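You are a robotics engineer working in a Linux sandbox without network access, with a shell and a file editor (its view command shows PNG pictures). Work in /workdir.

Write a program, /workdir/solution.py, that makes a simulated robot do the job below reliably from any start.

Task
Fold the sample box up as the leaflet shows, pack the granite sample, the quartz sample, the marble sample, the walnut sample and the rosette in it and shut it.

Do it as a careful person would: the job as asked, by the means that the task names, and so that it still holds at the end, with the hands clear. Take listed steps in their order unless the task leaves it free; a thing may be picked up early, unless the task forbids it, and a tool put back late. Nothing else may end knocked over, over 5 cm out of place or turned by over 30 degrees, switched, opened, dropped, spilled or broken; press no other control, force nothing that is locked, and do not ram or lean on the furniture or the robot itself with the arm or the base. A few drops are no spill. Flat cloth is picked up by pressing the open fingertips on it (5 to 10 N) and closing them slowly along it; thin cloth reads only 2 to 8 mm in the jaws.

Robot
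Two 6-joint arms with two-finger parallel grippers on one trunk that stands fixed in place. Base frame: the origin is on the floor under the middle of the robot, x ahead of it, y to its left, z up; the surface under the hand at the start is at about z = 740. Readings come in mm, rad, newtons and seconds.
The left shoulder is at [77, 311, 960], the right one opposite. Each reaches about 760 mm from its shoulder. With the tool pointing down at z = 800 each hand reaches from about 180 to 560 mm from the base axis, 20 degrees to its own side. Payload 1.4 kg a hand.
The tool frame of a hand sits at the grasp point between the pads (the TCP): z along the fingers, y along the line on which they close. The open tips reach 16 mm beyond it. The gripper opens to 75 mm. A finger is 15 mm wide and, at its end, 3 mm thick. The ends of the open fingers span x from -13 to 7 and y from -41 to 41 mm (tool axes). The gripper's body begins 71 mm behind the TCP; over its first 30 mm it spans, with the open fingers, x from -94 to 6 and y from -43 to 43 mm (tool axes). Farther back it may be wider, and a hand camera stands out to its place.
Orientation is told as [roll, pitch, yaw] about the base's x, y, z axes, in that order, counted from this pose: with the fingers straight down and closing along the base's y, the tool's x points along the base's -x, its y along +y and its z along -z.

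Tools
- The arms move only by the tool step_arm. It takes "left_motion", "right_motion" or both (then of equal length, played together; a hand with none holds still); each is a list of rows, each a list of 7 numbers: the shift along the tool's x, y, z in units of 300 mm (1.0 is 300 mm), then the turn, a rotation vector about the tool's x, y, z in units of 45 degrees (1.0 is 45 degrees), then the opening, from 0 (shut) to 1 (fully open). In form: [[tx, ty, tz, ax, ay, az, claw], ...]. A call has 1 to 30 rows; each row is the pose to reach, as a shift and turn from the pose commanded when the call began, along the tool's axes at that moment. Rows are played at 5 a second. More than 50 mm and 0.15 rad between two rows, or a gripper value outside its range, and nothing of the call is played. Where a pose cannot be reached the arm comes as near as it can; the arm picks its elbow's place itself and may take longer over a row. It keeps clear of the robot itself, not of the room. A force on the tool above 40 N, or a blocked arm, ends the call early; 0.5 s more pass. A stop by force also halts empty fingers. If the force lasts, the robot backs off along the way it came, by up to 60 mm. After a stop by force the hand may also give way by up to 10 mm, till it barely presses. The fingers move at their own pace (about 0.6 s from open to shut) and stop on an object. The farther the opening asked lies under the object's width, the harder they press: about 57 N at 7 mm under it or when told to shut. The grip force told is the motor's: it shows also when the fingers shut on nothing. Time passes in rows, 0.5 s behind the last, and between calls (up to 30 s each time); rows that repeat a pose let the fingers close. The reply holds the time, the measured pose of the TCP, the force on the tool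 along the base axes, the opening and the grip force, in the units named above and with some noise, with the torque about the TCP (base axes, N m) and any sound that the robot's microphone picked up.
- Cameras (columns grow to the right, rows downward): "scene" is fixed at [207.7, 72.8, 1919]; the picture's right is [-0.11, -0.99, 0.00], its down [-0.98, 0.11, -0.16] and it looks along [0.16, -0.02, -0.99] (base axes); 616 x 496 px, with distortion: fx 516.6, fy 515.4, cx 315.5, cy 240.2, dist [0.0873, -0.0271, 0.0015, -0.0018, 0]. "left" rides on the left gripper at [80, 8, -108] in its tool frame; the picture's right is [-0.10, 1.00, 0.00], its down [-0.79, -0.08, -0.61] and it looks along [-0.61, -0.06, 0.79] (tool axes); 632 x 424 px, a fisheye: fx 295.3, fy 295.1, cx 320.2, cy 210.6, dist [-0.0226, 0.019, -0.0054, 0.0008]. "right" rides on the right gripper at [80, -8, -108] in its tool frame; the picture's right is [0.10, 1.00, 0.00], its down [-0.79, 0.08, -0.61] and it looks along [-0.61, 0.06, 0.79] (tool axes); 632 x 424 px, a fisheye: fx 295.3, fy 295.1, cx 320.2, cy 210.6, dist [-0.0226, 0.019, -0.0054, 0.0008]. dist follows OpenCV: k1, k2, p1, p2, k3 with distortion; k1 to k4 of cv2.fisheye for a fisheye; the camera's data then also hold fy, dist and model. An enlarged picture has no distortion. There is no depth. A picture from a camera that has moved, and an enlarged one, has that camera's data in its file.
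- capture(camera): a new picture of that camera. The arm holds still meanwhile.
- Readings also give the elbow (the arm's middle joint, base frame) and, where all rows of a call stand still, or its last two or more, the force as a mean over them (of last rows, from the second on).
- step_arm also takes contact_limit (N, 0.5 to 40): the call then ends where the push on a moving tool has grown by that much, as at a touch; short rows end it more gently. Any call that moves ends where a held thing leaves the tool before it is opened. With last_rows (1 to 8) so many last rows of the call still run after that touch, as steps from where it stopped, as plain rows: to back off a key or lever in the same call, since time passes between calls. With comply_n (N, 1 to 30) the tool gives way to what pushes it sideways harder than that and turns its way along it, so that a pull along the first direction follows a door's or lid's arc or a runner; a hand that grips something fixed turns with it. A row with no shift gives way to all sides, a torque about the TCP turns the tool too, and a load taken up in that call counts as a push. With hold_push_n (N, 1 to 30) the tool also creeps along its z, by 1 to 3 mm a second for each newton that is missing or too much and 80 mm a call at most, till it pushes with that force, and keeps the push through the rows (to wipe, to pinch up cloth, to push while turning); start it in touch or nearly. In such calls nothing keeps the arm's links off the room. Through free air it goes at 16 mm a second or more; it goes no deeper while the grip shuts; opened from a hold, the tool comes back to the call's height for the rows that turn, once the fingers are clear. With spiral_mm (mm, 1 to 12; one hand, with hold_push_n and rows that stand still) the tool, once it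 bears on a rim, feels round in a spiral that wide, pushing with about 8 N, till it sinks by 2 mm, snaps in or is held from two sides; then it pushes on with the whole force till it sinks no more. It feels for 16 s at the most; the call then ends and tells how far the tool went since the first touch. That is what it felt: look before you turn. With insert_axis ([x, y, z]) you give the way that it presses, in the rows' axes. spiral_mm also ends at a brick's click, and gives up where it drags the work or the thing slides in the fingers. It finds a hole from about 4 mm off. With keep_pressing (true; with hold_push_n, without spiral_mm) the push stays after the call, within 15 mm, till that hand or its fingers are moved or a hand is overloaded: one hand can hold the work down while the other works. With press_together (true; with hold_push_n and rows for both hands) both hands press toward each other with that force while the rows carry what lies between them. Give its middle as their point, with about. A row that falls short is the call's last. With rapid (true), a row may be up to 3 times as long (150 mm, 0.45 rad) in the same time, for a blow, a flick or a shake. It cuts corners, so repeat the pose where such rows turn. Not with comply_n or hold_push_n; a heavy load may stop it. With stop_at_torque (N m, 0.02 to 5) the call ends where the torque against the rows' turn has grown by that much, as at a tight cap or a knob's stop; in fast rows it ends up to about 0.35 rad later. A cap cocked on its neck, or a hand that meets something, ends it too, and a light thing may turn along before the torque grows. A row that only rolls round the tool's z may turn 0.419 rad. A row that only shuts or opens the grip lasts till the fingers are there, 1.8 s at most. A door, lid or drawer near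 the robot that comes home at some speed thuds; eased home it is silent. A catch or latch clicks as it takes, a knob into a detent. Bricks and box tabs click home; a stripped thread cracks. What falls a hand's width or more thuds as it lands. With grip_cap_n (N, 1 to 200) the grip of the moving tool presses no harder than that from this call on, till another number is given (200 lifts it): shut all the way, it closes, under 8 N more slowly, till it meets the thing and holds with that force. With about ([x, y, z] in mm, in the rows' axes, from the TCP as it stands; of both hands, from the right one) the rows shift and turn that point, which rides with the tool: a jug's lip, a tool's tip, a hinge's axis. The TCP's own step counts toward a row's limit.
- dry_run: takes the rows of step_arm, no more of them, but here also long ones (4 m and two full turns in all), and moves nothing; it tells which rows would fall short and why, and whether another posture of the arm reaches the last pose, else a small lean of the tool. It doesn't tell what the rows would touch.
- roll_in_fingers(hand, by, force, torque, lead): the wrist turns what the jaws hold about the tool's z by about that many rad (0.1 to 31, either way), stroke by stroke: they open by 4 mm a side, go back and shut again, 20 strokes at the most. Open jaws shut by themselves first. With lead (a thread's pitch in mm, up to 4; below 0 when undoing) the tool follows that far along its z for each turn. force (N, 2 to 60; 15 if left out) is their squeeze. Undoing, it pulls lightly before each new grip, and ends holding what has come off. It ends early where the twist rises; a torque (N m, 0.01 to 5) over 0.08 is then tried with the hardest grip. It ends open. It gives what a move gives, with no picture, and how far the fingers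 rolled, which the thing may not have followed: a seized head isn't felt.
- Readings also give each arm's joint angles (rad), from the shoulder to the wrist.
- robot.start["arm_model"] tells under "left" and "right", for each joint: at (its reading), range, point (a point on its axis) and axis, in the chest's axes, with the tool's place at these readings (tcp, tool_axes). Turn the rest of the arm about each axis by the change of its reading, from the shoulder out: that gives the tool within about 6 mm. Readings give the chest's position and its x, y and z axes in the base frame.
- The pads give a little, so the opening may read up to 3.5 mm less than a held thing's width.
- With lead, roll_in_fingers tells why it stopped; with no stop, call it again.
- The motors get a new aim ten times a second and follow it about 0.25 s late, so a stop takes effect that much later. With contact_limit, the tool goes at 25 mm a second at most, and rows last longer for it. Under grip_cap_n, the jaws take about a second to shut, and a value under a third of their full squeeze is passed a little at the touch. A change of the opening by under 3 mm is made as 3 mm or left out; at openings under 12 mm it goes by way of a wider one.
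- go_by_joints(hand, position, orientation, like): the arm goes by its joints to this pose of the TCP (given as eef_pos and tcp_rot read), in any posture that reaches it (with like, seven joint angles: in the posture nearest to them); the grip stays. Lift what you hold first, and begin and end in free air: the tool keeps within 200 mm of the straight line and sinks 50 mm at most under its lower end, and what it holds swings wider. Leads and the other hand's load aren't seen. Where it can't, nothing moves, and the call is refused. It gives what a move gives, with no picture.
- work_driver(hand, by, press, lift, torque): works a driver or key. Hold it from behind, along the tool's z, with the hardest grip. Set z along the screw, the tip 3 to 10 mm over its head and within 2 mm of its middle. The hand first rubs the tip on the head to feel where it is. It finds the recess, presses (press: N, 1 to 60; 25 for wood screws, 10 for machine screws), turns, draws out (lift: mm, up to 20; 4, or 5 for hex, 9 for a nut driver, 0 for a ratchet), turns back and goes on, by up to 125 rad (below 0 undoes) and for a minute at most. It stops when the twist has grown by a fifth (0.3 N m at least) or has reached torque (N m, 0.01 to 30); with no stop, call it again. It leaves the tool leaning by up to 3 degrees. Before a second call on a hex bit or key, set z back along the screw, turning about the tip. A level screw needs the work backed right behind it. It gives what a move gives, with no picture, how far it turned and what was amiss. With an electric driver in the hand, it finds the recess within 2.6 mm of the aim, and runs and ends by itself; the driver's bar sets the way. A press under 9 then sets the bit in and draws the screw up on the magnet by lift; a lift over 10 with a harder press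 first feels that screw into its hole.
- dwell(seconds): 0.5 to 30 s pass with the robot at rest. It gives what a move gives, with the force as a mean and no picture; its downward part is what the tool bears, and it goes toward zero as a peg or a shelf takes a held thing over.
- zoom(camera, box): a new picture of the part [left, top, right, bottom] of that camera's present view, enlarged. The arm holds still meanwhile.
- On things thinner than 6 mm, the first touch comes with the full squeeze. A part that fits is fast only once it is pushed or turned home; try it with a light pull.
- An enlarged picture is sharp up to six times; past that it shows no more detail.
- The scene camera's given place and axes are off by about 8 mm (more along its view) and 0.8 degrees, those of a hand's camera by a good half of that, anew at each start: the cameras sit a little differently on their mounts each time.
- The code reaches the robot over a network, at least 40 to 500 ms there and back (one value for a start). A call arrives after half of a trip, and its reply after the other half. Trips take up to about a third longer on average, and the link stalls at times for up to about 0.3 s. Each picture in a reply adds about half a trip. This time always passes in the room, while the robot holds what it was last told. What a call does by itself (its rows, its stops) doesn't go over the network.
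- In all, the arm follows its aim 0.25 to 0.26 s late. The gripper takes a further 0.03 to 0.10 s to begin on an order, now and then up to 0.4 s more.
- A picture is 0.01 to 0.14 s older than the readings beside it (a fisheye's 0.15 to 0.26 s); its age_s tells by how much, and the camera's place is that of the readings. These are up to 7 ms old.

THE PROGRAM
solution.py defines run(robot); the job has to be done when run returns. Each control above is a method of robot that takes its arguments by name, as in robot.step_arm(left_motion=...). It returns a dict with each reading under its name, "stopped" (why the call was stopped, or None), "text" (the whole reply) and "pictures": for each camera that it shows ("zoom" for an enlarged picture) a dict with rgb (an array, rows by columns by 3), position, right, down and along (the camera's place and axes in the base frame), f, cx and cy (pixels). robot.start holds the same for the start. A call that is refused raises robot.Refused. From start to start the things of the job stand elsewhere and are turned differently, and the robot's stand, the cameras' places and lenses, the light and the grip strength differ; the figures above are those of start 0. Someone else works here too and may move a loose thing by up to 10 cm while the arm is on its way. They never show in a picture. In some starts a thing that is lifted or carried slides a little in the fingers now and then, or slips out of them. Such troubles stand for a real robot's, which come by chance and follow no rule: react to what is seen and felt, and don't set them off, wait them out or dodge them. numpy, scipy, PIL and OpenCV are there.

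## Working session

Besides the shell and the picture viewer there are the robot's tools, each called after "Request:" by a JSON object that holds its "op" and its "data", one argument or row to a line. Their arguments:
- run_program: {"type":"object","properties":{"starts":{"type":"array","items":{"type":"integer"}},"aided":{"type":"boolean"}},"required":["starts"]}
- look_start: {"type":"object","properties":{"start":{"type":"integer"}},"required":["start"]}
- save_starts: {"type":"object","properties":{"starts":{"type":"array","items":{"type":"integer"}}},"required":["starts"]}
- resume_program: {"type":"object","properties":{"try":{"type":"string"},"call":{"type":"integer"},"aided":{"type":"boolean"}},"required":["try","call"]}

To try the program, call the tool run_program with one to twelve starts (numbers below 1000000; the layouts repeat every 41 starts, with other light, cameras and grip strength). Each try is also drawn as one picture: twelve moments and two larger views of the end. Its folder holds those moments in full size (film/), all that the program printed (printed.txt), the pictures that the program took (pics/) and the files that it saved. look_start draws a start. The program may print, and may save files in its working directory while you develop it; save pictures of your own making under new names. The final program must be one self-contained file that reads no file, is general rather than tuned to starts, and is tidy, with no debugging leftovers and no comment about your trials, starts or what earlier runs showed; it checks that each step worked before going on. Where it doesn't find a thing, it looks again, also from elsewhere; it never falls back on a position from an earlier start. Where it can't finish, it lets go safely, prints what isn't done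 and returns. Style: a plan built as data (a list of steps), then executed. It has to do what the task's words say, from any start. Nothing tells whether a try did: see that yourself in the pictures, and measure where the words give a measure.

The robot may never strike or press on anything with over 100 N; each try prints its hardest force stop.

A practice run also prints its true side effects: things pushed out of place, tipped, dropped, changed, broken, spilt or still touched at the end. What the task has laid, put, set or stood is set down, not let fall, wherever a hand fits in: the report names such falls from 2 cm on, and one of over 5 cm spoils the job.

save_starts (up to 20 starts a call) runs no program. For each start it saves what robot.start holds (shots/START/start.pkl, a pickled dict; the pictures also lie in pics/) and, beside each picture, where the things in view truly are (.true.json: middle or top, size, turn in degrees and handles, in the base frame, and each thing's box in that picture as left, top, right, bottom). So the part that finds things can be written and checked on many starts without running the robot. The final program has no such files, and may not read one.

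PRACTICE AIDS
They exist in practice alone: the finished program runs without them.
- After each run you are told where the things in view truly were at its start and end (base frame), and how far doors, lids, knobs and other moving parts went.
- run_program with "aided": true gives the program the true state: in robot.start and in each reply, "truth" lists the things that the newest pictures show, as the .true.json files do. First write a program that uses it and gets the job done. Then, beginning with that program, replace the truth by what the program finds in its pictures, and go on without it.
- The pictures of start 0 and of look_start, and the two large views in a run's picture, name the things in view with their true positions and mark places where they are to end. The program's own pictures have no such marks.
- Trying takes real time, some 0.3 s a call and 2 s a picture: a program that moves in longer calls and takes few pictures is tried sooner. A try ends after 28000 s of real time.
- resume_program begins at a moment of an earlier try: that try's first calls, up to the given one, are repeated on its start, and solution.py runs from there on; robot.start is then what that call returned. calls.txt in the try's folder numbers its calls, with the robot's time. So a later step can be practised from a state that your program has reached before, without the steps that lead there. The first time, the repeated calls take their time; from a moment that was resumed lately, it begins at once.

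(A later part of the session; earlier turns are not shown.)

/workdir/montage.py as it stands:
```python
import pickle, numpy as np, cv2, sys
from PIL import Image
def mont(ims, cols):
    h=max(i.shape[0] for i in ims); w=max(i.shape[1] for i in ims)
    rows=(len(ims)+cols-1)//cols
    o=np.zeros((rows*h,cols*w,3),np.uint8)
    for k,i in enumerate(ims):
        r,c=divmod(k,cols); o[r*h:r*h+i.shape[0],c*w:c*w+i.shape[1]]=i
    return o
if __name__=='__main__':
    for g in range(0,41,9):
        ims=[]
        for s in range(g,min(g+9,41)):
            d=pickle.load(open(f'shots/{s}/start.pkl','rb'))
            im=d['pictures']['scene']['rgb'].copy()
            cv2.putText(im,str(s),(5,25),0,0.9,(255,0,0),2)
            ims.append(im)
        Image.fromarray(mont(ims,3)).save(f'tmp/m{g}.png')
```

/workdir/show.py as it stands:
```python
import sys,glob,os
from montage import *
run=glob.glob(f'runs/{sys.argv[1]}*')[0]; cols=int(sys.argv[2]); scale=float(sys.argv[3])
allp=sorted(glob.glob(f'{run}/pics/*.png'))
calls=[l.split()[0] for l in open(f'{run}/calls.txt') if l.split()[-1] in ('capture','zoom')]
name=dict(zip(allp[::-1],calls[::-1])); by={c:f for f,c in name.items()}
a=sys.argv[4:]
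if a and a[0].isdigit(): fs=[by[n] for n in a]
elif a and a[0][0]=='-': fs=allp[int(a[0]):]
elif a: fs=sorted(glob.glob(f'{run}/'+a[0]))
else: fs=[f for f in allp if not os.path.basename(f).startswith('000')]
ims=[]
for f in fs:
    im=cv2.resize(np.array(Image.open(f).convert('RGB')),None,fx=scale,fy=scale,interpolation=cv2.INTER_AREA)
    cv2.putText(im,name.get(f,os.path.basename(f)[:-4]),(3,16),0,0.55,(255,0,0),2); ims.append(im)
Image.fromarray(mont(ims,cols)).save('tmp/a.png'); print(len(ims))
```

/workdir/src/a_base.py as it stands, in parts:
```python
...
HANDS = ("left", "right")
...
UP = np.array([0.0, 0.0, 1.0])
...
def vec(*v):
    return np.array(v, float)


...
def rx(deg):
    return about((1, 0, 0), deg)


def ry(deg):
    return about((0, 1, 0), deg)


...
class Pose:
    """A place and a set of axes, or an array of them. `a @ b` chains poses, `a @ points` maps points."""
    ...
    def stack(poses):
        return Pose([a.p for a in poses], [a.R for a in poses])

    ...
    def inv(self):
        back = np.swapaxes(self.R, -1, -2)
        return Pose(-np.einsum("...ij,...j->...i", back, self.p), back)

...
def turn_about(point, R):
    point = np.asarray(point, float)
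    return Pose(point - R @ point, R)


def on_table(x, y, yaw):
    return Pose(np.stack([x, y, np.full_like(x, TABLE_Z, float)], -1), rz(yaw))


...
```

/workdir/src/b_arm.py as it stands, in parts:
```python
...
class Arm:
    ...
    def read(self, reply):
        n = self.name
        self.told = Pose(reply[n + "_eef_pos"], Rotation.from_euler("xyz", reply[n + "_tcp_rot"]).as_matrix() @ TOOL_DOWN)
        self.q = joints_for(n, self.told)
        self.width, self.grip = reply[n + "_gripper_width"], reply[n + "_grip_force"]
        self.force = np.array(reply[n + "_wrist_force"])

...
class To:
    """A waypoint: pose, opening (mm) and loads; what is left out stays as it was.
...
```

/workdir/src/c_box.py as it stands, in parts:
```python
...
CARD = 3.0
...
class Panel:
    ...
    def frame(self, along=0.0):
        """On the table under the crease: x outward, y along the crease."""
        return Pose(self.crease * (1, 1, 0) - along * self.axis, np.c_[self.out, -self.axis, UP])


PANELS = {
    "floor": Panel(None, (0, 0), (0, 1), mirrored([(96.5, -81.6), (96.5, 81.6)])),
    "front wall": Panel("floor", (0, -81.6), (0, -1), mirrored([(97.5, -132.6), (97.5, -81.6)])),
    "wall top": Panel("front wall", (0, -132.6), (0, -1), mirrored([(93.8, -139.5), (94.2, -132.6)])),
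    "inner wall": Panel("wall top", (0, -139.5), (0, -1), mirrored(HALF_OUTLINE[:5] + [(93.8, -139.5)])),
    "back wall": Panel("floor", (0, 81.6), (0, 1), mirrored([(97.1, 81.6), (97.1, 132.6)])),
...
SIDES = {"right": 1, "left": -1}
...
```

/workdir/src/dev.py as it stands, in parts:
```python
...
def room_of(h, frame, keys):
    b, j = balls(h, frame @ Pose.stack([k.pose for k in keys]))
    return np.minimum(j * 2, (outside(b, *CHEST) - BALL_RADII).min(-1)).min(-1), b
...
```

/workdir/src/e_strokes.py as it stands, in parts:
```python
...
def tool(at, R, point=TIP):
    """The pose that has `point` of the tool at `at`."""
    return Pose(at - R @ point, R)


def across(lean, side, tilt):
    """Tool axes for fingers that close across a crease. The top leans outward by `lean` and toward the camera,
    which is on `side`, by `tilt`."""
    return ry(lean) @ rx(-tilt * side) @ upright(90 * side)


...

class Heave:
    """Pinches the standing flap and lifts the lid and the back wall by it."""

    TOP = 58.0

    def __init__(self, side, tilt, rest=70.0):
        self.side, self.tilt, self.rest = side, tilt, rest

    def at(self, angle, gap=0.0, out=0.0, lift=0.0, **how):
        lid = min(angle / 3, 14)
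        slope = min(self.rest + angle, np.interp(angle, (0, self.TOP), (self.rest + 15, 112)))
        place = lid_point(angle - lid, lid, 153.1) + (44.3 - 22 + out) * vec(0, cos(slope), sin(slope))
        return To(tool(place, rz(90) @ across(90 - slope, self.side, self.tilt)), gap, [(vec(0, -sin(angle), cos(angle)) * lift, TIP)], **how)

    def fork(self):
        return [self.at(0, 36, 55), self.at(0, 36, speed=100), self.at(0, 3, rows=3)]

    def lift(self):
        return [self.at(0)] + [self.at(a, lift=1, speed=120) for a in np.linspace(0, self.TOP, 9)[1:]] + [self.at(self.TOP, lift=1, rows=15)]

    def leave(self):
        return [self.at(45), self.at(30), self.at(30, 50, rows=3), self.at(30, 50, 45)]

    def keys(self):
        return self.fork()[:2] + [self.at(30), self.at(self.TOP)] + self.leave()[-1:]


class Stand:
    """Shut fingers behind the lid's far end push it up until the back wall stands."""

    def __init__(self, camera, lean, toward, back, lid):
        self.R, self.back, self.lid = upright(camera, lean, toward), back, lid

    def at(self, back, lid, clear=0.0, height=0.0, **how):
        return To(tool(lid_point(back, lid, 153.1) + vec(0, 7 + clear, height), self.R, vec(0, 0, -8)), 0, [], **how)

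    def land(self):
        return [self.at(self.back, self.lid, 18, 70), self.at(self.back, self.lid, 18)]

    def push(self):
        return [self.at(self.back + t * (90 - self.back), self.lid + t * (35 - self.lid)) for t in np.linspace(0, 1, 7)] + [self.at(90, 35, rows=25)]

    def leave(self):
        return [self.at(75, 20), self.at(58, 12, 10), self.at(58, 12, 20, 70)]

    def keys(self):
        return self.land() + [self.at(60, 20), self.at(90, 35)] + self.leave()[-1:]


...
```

Request:
{"op": "resume_program", "data": {
  "try": "049_start39",
  "call": 289,
  "aided": true
}}

```text
start 39: the program ran to its end; ended at 810 s after 72 calls; force stops 0; side effects: none; picture: runs/051_start39/film.png
truly, at the start (base frame, mm): sample box middle [420.0, -113.0, 741.0], turned -165.0 degrees; granite sample middle [377.0, 186.0, 750.0], turned 70.0 degrees; sample box inside top [420.0, -114.0, 743.0], turned -165.0 degrees; quartz sample middle [477.0, 130.0, 750.0], turned -102.0 degrees; marble sample middle [259.0, 308.0, 750.0], turned 135.0 degrees; walnut sample middle [607.0, 226.0, 749.0], turned -94.0 degrees; rosette middle [506.0, 245.0, 750.0], turned -142.0 degrees; sample box right front ear middle [275.0, -39.0, 741.0], turned to -0.0 degrees (shut 90.0, open 0.0); sample box inner wall middle [378.0, 47.0, 741.0], turned to -0.0 degrees (shut 90.0, open 0.0); sample box right side middle [301.0, -143.0, 741.0], turned to 0.0 degrees (shut 90.0, open 0.0); sample box front wall middle [393.0, -9.0, 741.0], turned to -0.0 degrees (shut 90.0, open 0.0); sample box wall top middle [386.0, 19.0, 741.0], turned to -0.0 degrees (shut 90.0, open 0.0); sample box left front ear middle [511.0, 22.0, 741.0], turned to -0.0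 degrees (shut 90.0, open 0.0); sample box right back ear middle [328.0, -246.0, 741.0], turned to 0.0 degrees (shut 90.0, open 0.0); sample box back wall middle [447.0, -216.0, 741.0], turned to -0.0 degrees (shut 90.0, open 0.0); sample box left side middle [538.0, -82.0, 741.0], turned to 0.0 degrees (shut 90.0, open 0.0)
truly, at the end (base frame, mm): sample box middle [395.0, -88.0, 742.0], turned -166.0 degrees; granite sample middle [377.0, 186.0, 750.0], turned 70.0 degrees; sample box inside top [395.0, -90.0, 743.0], turned -166.0 degrees; quartz sample middle [477.0, 130.0, 750.0], turned -102.0 degrees; walnut sample middle [607.0, 226.0, 749.0], turned -94.0 degrees; rosette middle [506.0, 245.0, 750.0], turned -142.0 degrees; sample box wall top middle [376.0, -12.0, 792.0], turned to 92.8 degrees (shut 90.0, open 0.0); sample box right front ear middle [311.0, -28.0, 767.0], turned to 89.6 degrees (shut 90.0, open 0.0); sample box inner wall middle [377.0, -15.0, 767.0], turned to 86.4 degrees (shut 90.0, open 0.0); sample box front wall middle [375.0, -9.0, 767.0], turned to 89.5 degrees (shut 90.0, open 0.0); sample box right side middle [301.0, -111.0, 767.0], turned to 89.7 degrees (shut 90.0, open 0.0); sample box right back ear middle [347.0, -193.0, 767.0], turned to 63.3 degrees (shut 90.0, open 0.0); sample box left side middle [488.0, -65.0, 767.0], turned to 89.7 degrees (shut 90.0, open 0.0); sample box back wall middle [420.0, -192.0, 742.0], turned to -0.5 degrees (shut 90.0, open 0.0); sample box left back ear middle [485.0, -160.0, 767.0], turned to 63.8 degrees (shut 90.0, open 0.0); sample box lid flap middle [459.0, -354.0, 826.0], turned to 61.9 degrees (shut 90.0, open 0.0)
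truly, parts that move: sample box right front ear turns from 90 (shut) to 0 (open) degrees: -0 at the start, -0 to 90.6 on the way, 89.6 at the end; sample box inner wall turns from 90 (shut) to 0 (open) degrees: -0 at the start, -0 to 102.3 on the way, 86.4 at the end; sample box right side turns from 90 (shut) to 0 (open) degrees: 0 at the start, 0 to 89.7 on the way, 89.7 at the end; sample box front wall turns from 90 (shut) to 0 (open) degrees: -0 at the start, -0 to 90.5 on the way, 89.5 at the end; sample box wall top turns from 90 (shut) to 0 (open) degrees: -0 at the start, -0 to 94.3 on the way, 92.8 at the end; sample box left front ear turns from 90 (shut) to 0 (open) degrees: -0 at the start, -0 to 90.3 on the way, 90 at the end; sample box right back ear turns from 90 (shut) to 0 (open) degrees: 0 at the start, 0 to 109.4 on the way, 63.3 at the end; sample box back wall turns from 90 (shut) to 0 (open) degrees: -0 at the start, -0.5 to -0 on the way, -0.5 at the end
 y176 t0 LW=124 FLAP=70 RW=66 LS=89 RS=89
#308 right bent: box [356, -79, 741] y175 t0 LW=72 FLAP=70 RW=66 LS=89
[state 308] left lid wing
chose right  room 27
#311 right carried: box [384, -85, 742] y-166 t0 LS=89 LFE=90 WT=77 IW=102 FW=90 RS=89 LW=72
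  box [381.1 -80.5 740. ] -165.58705503625205 wanted [380. -80. 740.] -165.00000000000003
chose right (-1, 0, 88.7) room 53
   sync right [-4.2 -1.6 -2.4] [ 0.5  0.2 -0.2]
chose left ((-40, -30), 0, 35, 0) room 25
   sync left [1.1 1.3 7.6] [-0.2 -0.   0.2]
#316 right hover: box [383, -85, 742] y-166 t0 IW=102 FW=90 WT=77 LS=89 RFE=90 RS=89 RW=66
#321 twisted: box [383, -85, 741] y-166 t0 RBE=109 IW=102 FW=90 WT=77 LS=88 RS=88 RFE=90 RW=66
#323 right right back ear: box [383, -85, 742] y-166 t0 IW=102 FW=90 WT=77 LS=88 RBE=63 RFE=90 RS=88
chose right (-1, 0, 88.5) room 38
chose left ((0, -30), 30, 35, 0) room 24
   sync left [ 1.7  1.5 -7.1] [-0.3  0.1 -0.1]
   sync right [-5.2 -0.6  1.4] [ 0.3 -0.7 -0.7]
#331 right hover: box [392, -90, 741] y-167 t0 WT=90 IW=91 FW=90 LFE=90 LS=89 RS=89 LW=72
#336 twisted: box [392, -90, 742] y-167 t0 LBE=110 WT=94 IW=87 FW=90 LS=91 LFE=90 RS=90 RBE=63
#338 right left back ear: box [392, -90, 741] y-167 t0 WT=94 IW=86 FW=90 LBE=64 RFE=90 LS=91 RS=90 RBE=63
   sync right [ 3.4  1.  -2.9] [ 0.9 -0.5  0.7]
[state 341] ears
chose right (-1, 0) room 22
chose left ((40, -30), 30, 35, 0) room 15
#345 right hover: box [395, -93, 741] y-167 t0 RS=90 RFE=90 WT=94 IW=87 FW=90 FLAP=70 RBE=63 LS=91
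r tip [ -1.  189.5 184.8] goal [  0.  191.1 187.4] F [ 1.3  1.  -1.3] w 2.2 g 54
#348 lifted: box [397, -93, 747] y-167 t4 FLAP=45 RS=90 RFE=90 IW=86 WT=94 FW=90 LID=56 RBE=64 LS=90
#349 left : box [397, -93, 747] y-167 t4 FLAP=45 RS=90 RFE=90 IW=86 WT=94 FW=90 LID=56 RBE=64 LS=90
#351 right heaved: box [397, -93, 742] y-167 t0 RS=90 RFE=90 WT=94 IW=86 FW=90 FLAP=62 RBE=63 LS=90
#352 left : box [397, -93, 742] y-167 t0 RS=90 RFE=90 WT=94 IW=86 FW=90 FLAP=62 RBE=63 LS=90
[state 352] heaved
chose right (-45, 0, 90) room 1
r tip [  3.2  -1.4 158.2] goal [  0.    0.8 153.9] F [ 2.3  1.4 -1.4] w 0.0 g 37
#356 right stood: box [397, -93, 742] y-167 t0 RS=90 RFE=90 WT=94 IW=86 FW=90 RBE=63 LS=90 LBE=64
#357 left : box [397, -93, 742] y-167 t0 RS=90 RFE=90 WT=94 IW=86 FW=90 RBE=63 LS=90 LBE=64
#359 right stands: box [397, -93, 742] y-167 t0 RS=90 RFE=90 WT=94 IW=86 FW=90 RBE=63 LS=90 LBE=64
#360 left : box [397, -93, 742] y-167 t0 RS=90 RFE=90 WT=94 IW=86 FW=90 RBE=63 LS=90 LBE=64
[state 361] stands
```

```bash
cd /workdir && cut -c1-200 runs/051_start39/printed.txt | head -16; python3 show.py 051 3 0.6 331 336 345 348 349 352 
```

```text
   sync left [ 1.  -0.4  6.6] [ 0.6  0.3 -0.2]
   sync right [ 1.   2.7 -4.5] [-0.4  2.9  0. ]
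chose right  room 34
   sync right [-1.9  3.2 -7.7] [ 0.6 -0.3 -0.4]
#294 right carried: box [351, -79, 742] y175 t0 LS=89 LFE=90 WT=77 IW=102 FW=90 RS=89 LW=10
  box [348.2 -74.5 740. ] 174.97630873398094 wanted [345. -70. 740.] 175.0
chose right (0, 1, 0) room 62
#296 right hover: box [351, -79, 742] y175 t0 LW=10 FLAP=70 RW=66 LS=89
set r tip [20.5 -5.1 -3.7] goal [22.2  0.   0.5] F [-1.4 -0.1 21.7] w 40.6 g 16 off 1.9
    17 r tip [16.8 -5.3  1.8] goal [20.9  0.   8.7] F [ 0.1  0.2 21.6] w 40.1 g 15 give [-0.   5.6  3.2  2.9  5.3 -1.2]
    34 r tip [10.8 -4.5  5.3] goal [18.3  0.  15.2] F [ 0.  -0.1 25.3] w 39.4 g 14 give [-0.   5.5  3.5 12.   5.3 -2.8]
#302 right flipped: box [352, -79, 742] y175 t0 LW=18 FLAP=70 RW=66 LS=89
chose right (0, 1, 0, 15) room 36
   sync right [-3.3  3.2  2.9] [ 0.3 -0.2  0.6]
over r tip [-17.8   0.   27.7] goal [-17.    0.   26.6] F [-1.6  0.3  8.9] w 2.0 g 54
#305 over: box [352, -78, 742] y176 t0 LW=124 FLAP=70 RW=66 LS=89 RS=89
6
```

View /workdir/tmp/a.png

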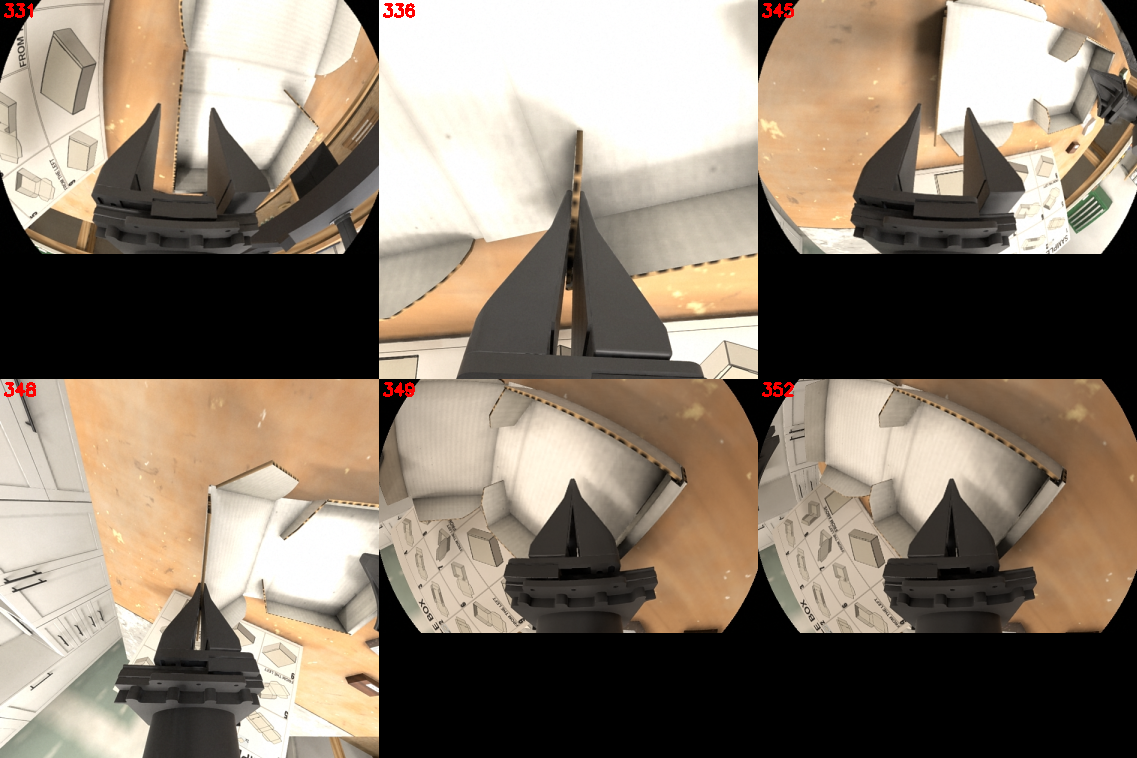

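```bash
cd /workdir
python3 - <<'EOF'
s=open('src/e_strokes.py').read()
a=s.index('class Heave:'); b=s.index('class Stand:')
s=s[:a]+'''class Heave:
    """Pinches a wing hard and swings the lid and the back wall up by it."""

    def __init__(self, wing, tilt, rest=70.0, angle=80.0):
        self.sign, self.tilt, self.rest, self.angle = SIDES[wing], tilt, rest, angle
        self.frame = PANELS[wing + " lid wing"].frame(10 * self.sign)

    def at(self, back, gap=0.0, out=0.0, wing=None, pull=0.0, **how):
        wing = self.angle if wing is None else wing
        R = across(90 - wing, self.sign, self.tilt)
        flat = self.frame @ tool(vec(0, 0, CARD / 2) + ry(-wing) @ vec(17, 0, 0) - out * R[:, 2], R)
        hinge = flat.inv() @ vec(92 * self.sign, 132.6, 1.5)
        return To(turn_about((0, 81.6, 1.5), rx(back)) @ flat, gap, [(rx(back) @ UP * pull, hinge)], **how)

    def fork(self):
        return [self.at(0, 34, 65, self.rest), self.at(0, 34, 0, self.rest, speed=100), self.at(0, 3, 0, self.rest, rows=3)]

    def lift(self):
        return [self.at(0)] + [self.at(a, pull=np.interp(a, (0, 20, 90), (0, 1.5, 3.2)), speed=120) for a in np.linspace(0, 90, 10)[1:]] + [self.at(90, pull=3.2, rows=20)]

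    def leave(self):
        return [self.at(75, pull=2), self.at(60, pull=1), self.at(48, wing=self.rest), self.at(48, 34, 0, self.rest, rows=3), self.at(48, 34, 60, self.rest)]

    def keys(self):
        return self.fork()[:2] + [self.at(a) for a in (30, 60, 90)] + self.leave()[-1:]


'''+s[b:]
open('src/e_strokes.py','w').write(s)
EOF
cat tmp/lib.py; cat > tmp/r1.py <<'EOF'
exec(open('tmp/lib.py').read())
for wing in ('right','left'):
  for tilt in (25,35):
    f=Heave(wing,tilt); K=Pose.stack([k.pose for k in f.keys()])
    if wing=='right' and tilt==35: print(K.p, K.R[:,:,2], K.R[:,:,0])
    for yaw in (150,165,180,195,210,240,270):
        row=[]
        for X in (300,350,400,450):
            best=[]
            for Y in (-200,-150,-100,-50,0,50):
                r=max(room_of(h,on_table(X,Y,yaw),f.keys())[0] for h in HANDS)
                best.append('%3d'%max(r,-9))
            row.append(''.join(best))
        print(wing,tilt,yaw,' |'.join(row))
EOF
python3 tmp/r1.py
```

```text
import glob
exec(''.join(open(f).read() for f in sorted(glob.glob('/workdir/src/[a-z]_*.py'))))
np.set_printoptions(precision=1, suppress=True, linewidth=220)
def room(hand, boxes, frame, keys):
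    K = frame @ Pose.stack([k.pose for k in keys])
    P = Pose(boxes.p[..., None, :], boxes.R[..., None, :, :]) @ K
    b, j = balls(hand, P)
    return np.minimum(j * 2, (outside(b, *CHEST) - BALL_RADII).min(-1)).min(-1)Traceback (most recent call last):
  File "/workdir/tmp/r1.py", line 11, in <module>
    r=max(room_of(h,on_table(X,Y,yaw),f.keys())[0] for h in HANDS)
  File "/workdir/tmp/r1.py", line 11, in <genexpr>
    r=max(room_of(h,on_table(X,Y,yaw),f.keys())[0] for h in HANDS)
          ^^^^^^^
NameError: name 'room_of' is not defined
```

```bash
cd /workdir && ls && wc -l src/*.py exp/*.py
```

```text
blank.py
cal.py
exp
fit.py
kin.py
mk.sh
montage.py
old
pics
runs
shots
show.py
solution.py
src
start0
state
tmp
vis.py
  192 src/a_base.py
  167 src/b_arm.py
   64 src/c_box.py
  133 src/d_view.py
  245 src/dev.py
  317 src/e_strokes.py
   15 exp/e1.py
   15 exp/e10.py
   10 exp/e11.py
   20 exp/e12.py
   20 exp/e13.py
   22 exp/e14.py
   21 exp/e15.py
   29 exp/e16.py
   28 exp/e17.py
   29 exp/e18.py
   13 exp/e19.py
   18 exp/e2.py
   14 exp/e20.py
   25 exp/e21.py
   24 exp/e22.py
   16 exp/e23.py
   11 exp/e24.py
   12 exp/e25.py
   32 exp/e26.py
   34 exp/e27.py
   21 exp/e3.py
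   25 exp/e4.py
   15 exp/e5.py
    7 exp/e6.py
   16 exp/e7.py
   16 exp/e8.py
   10 exp/e9.py
 1636 total
```

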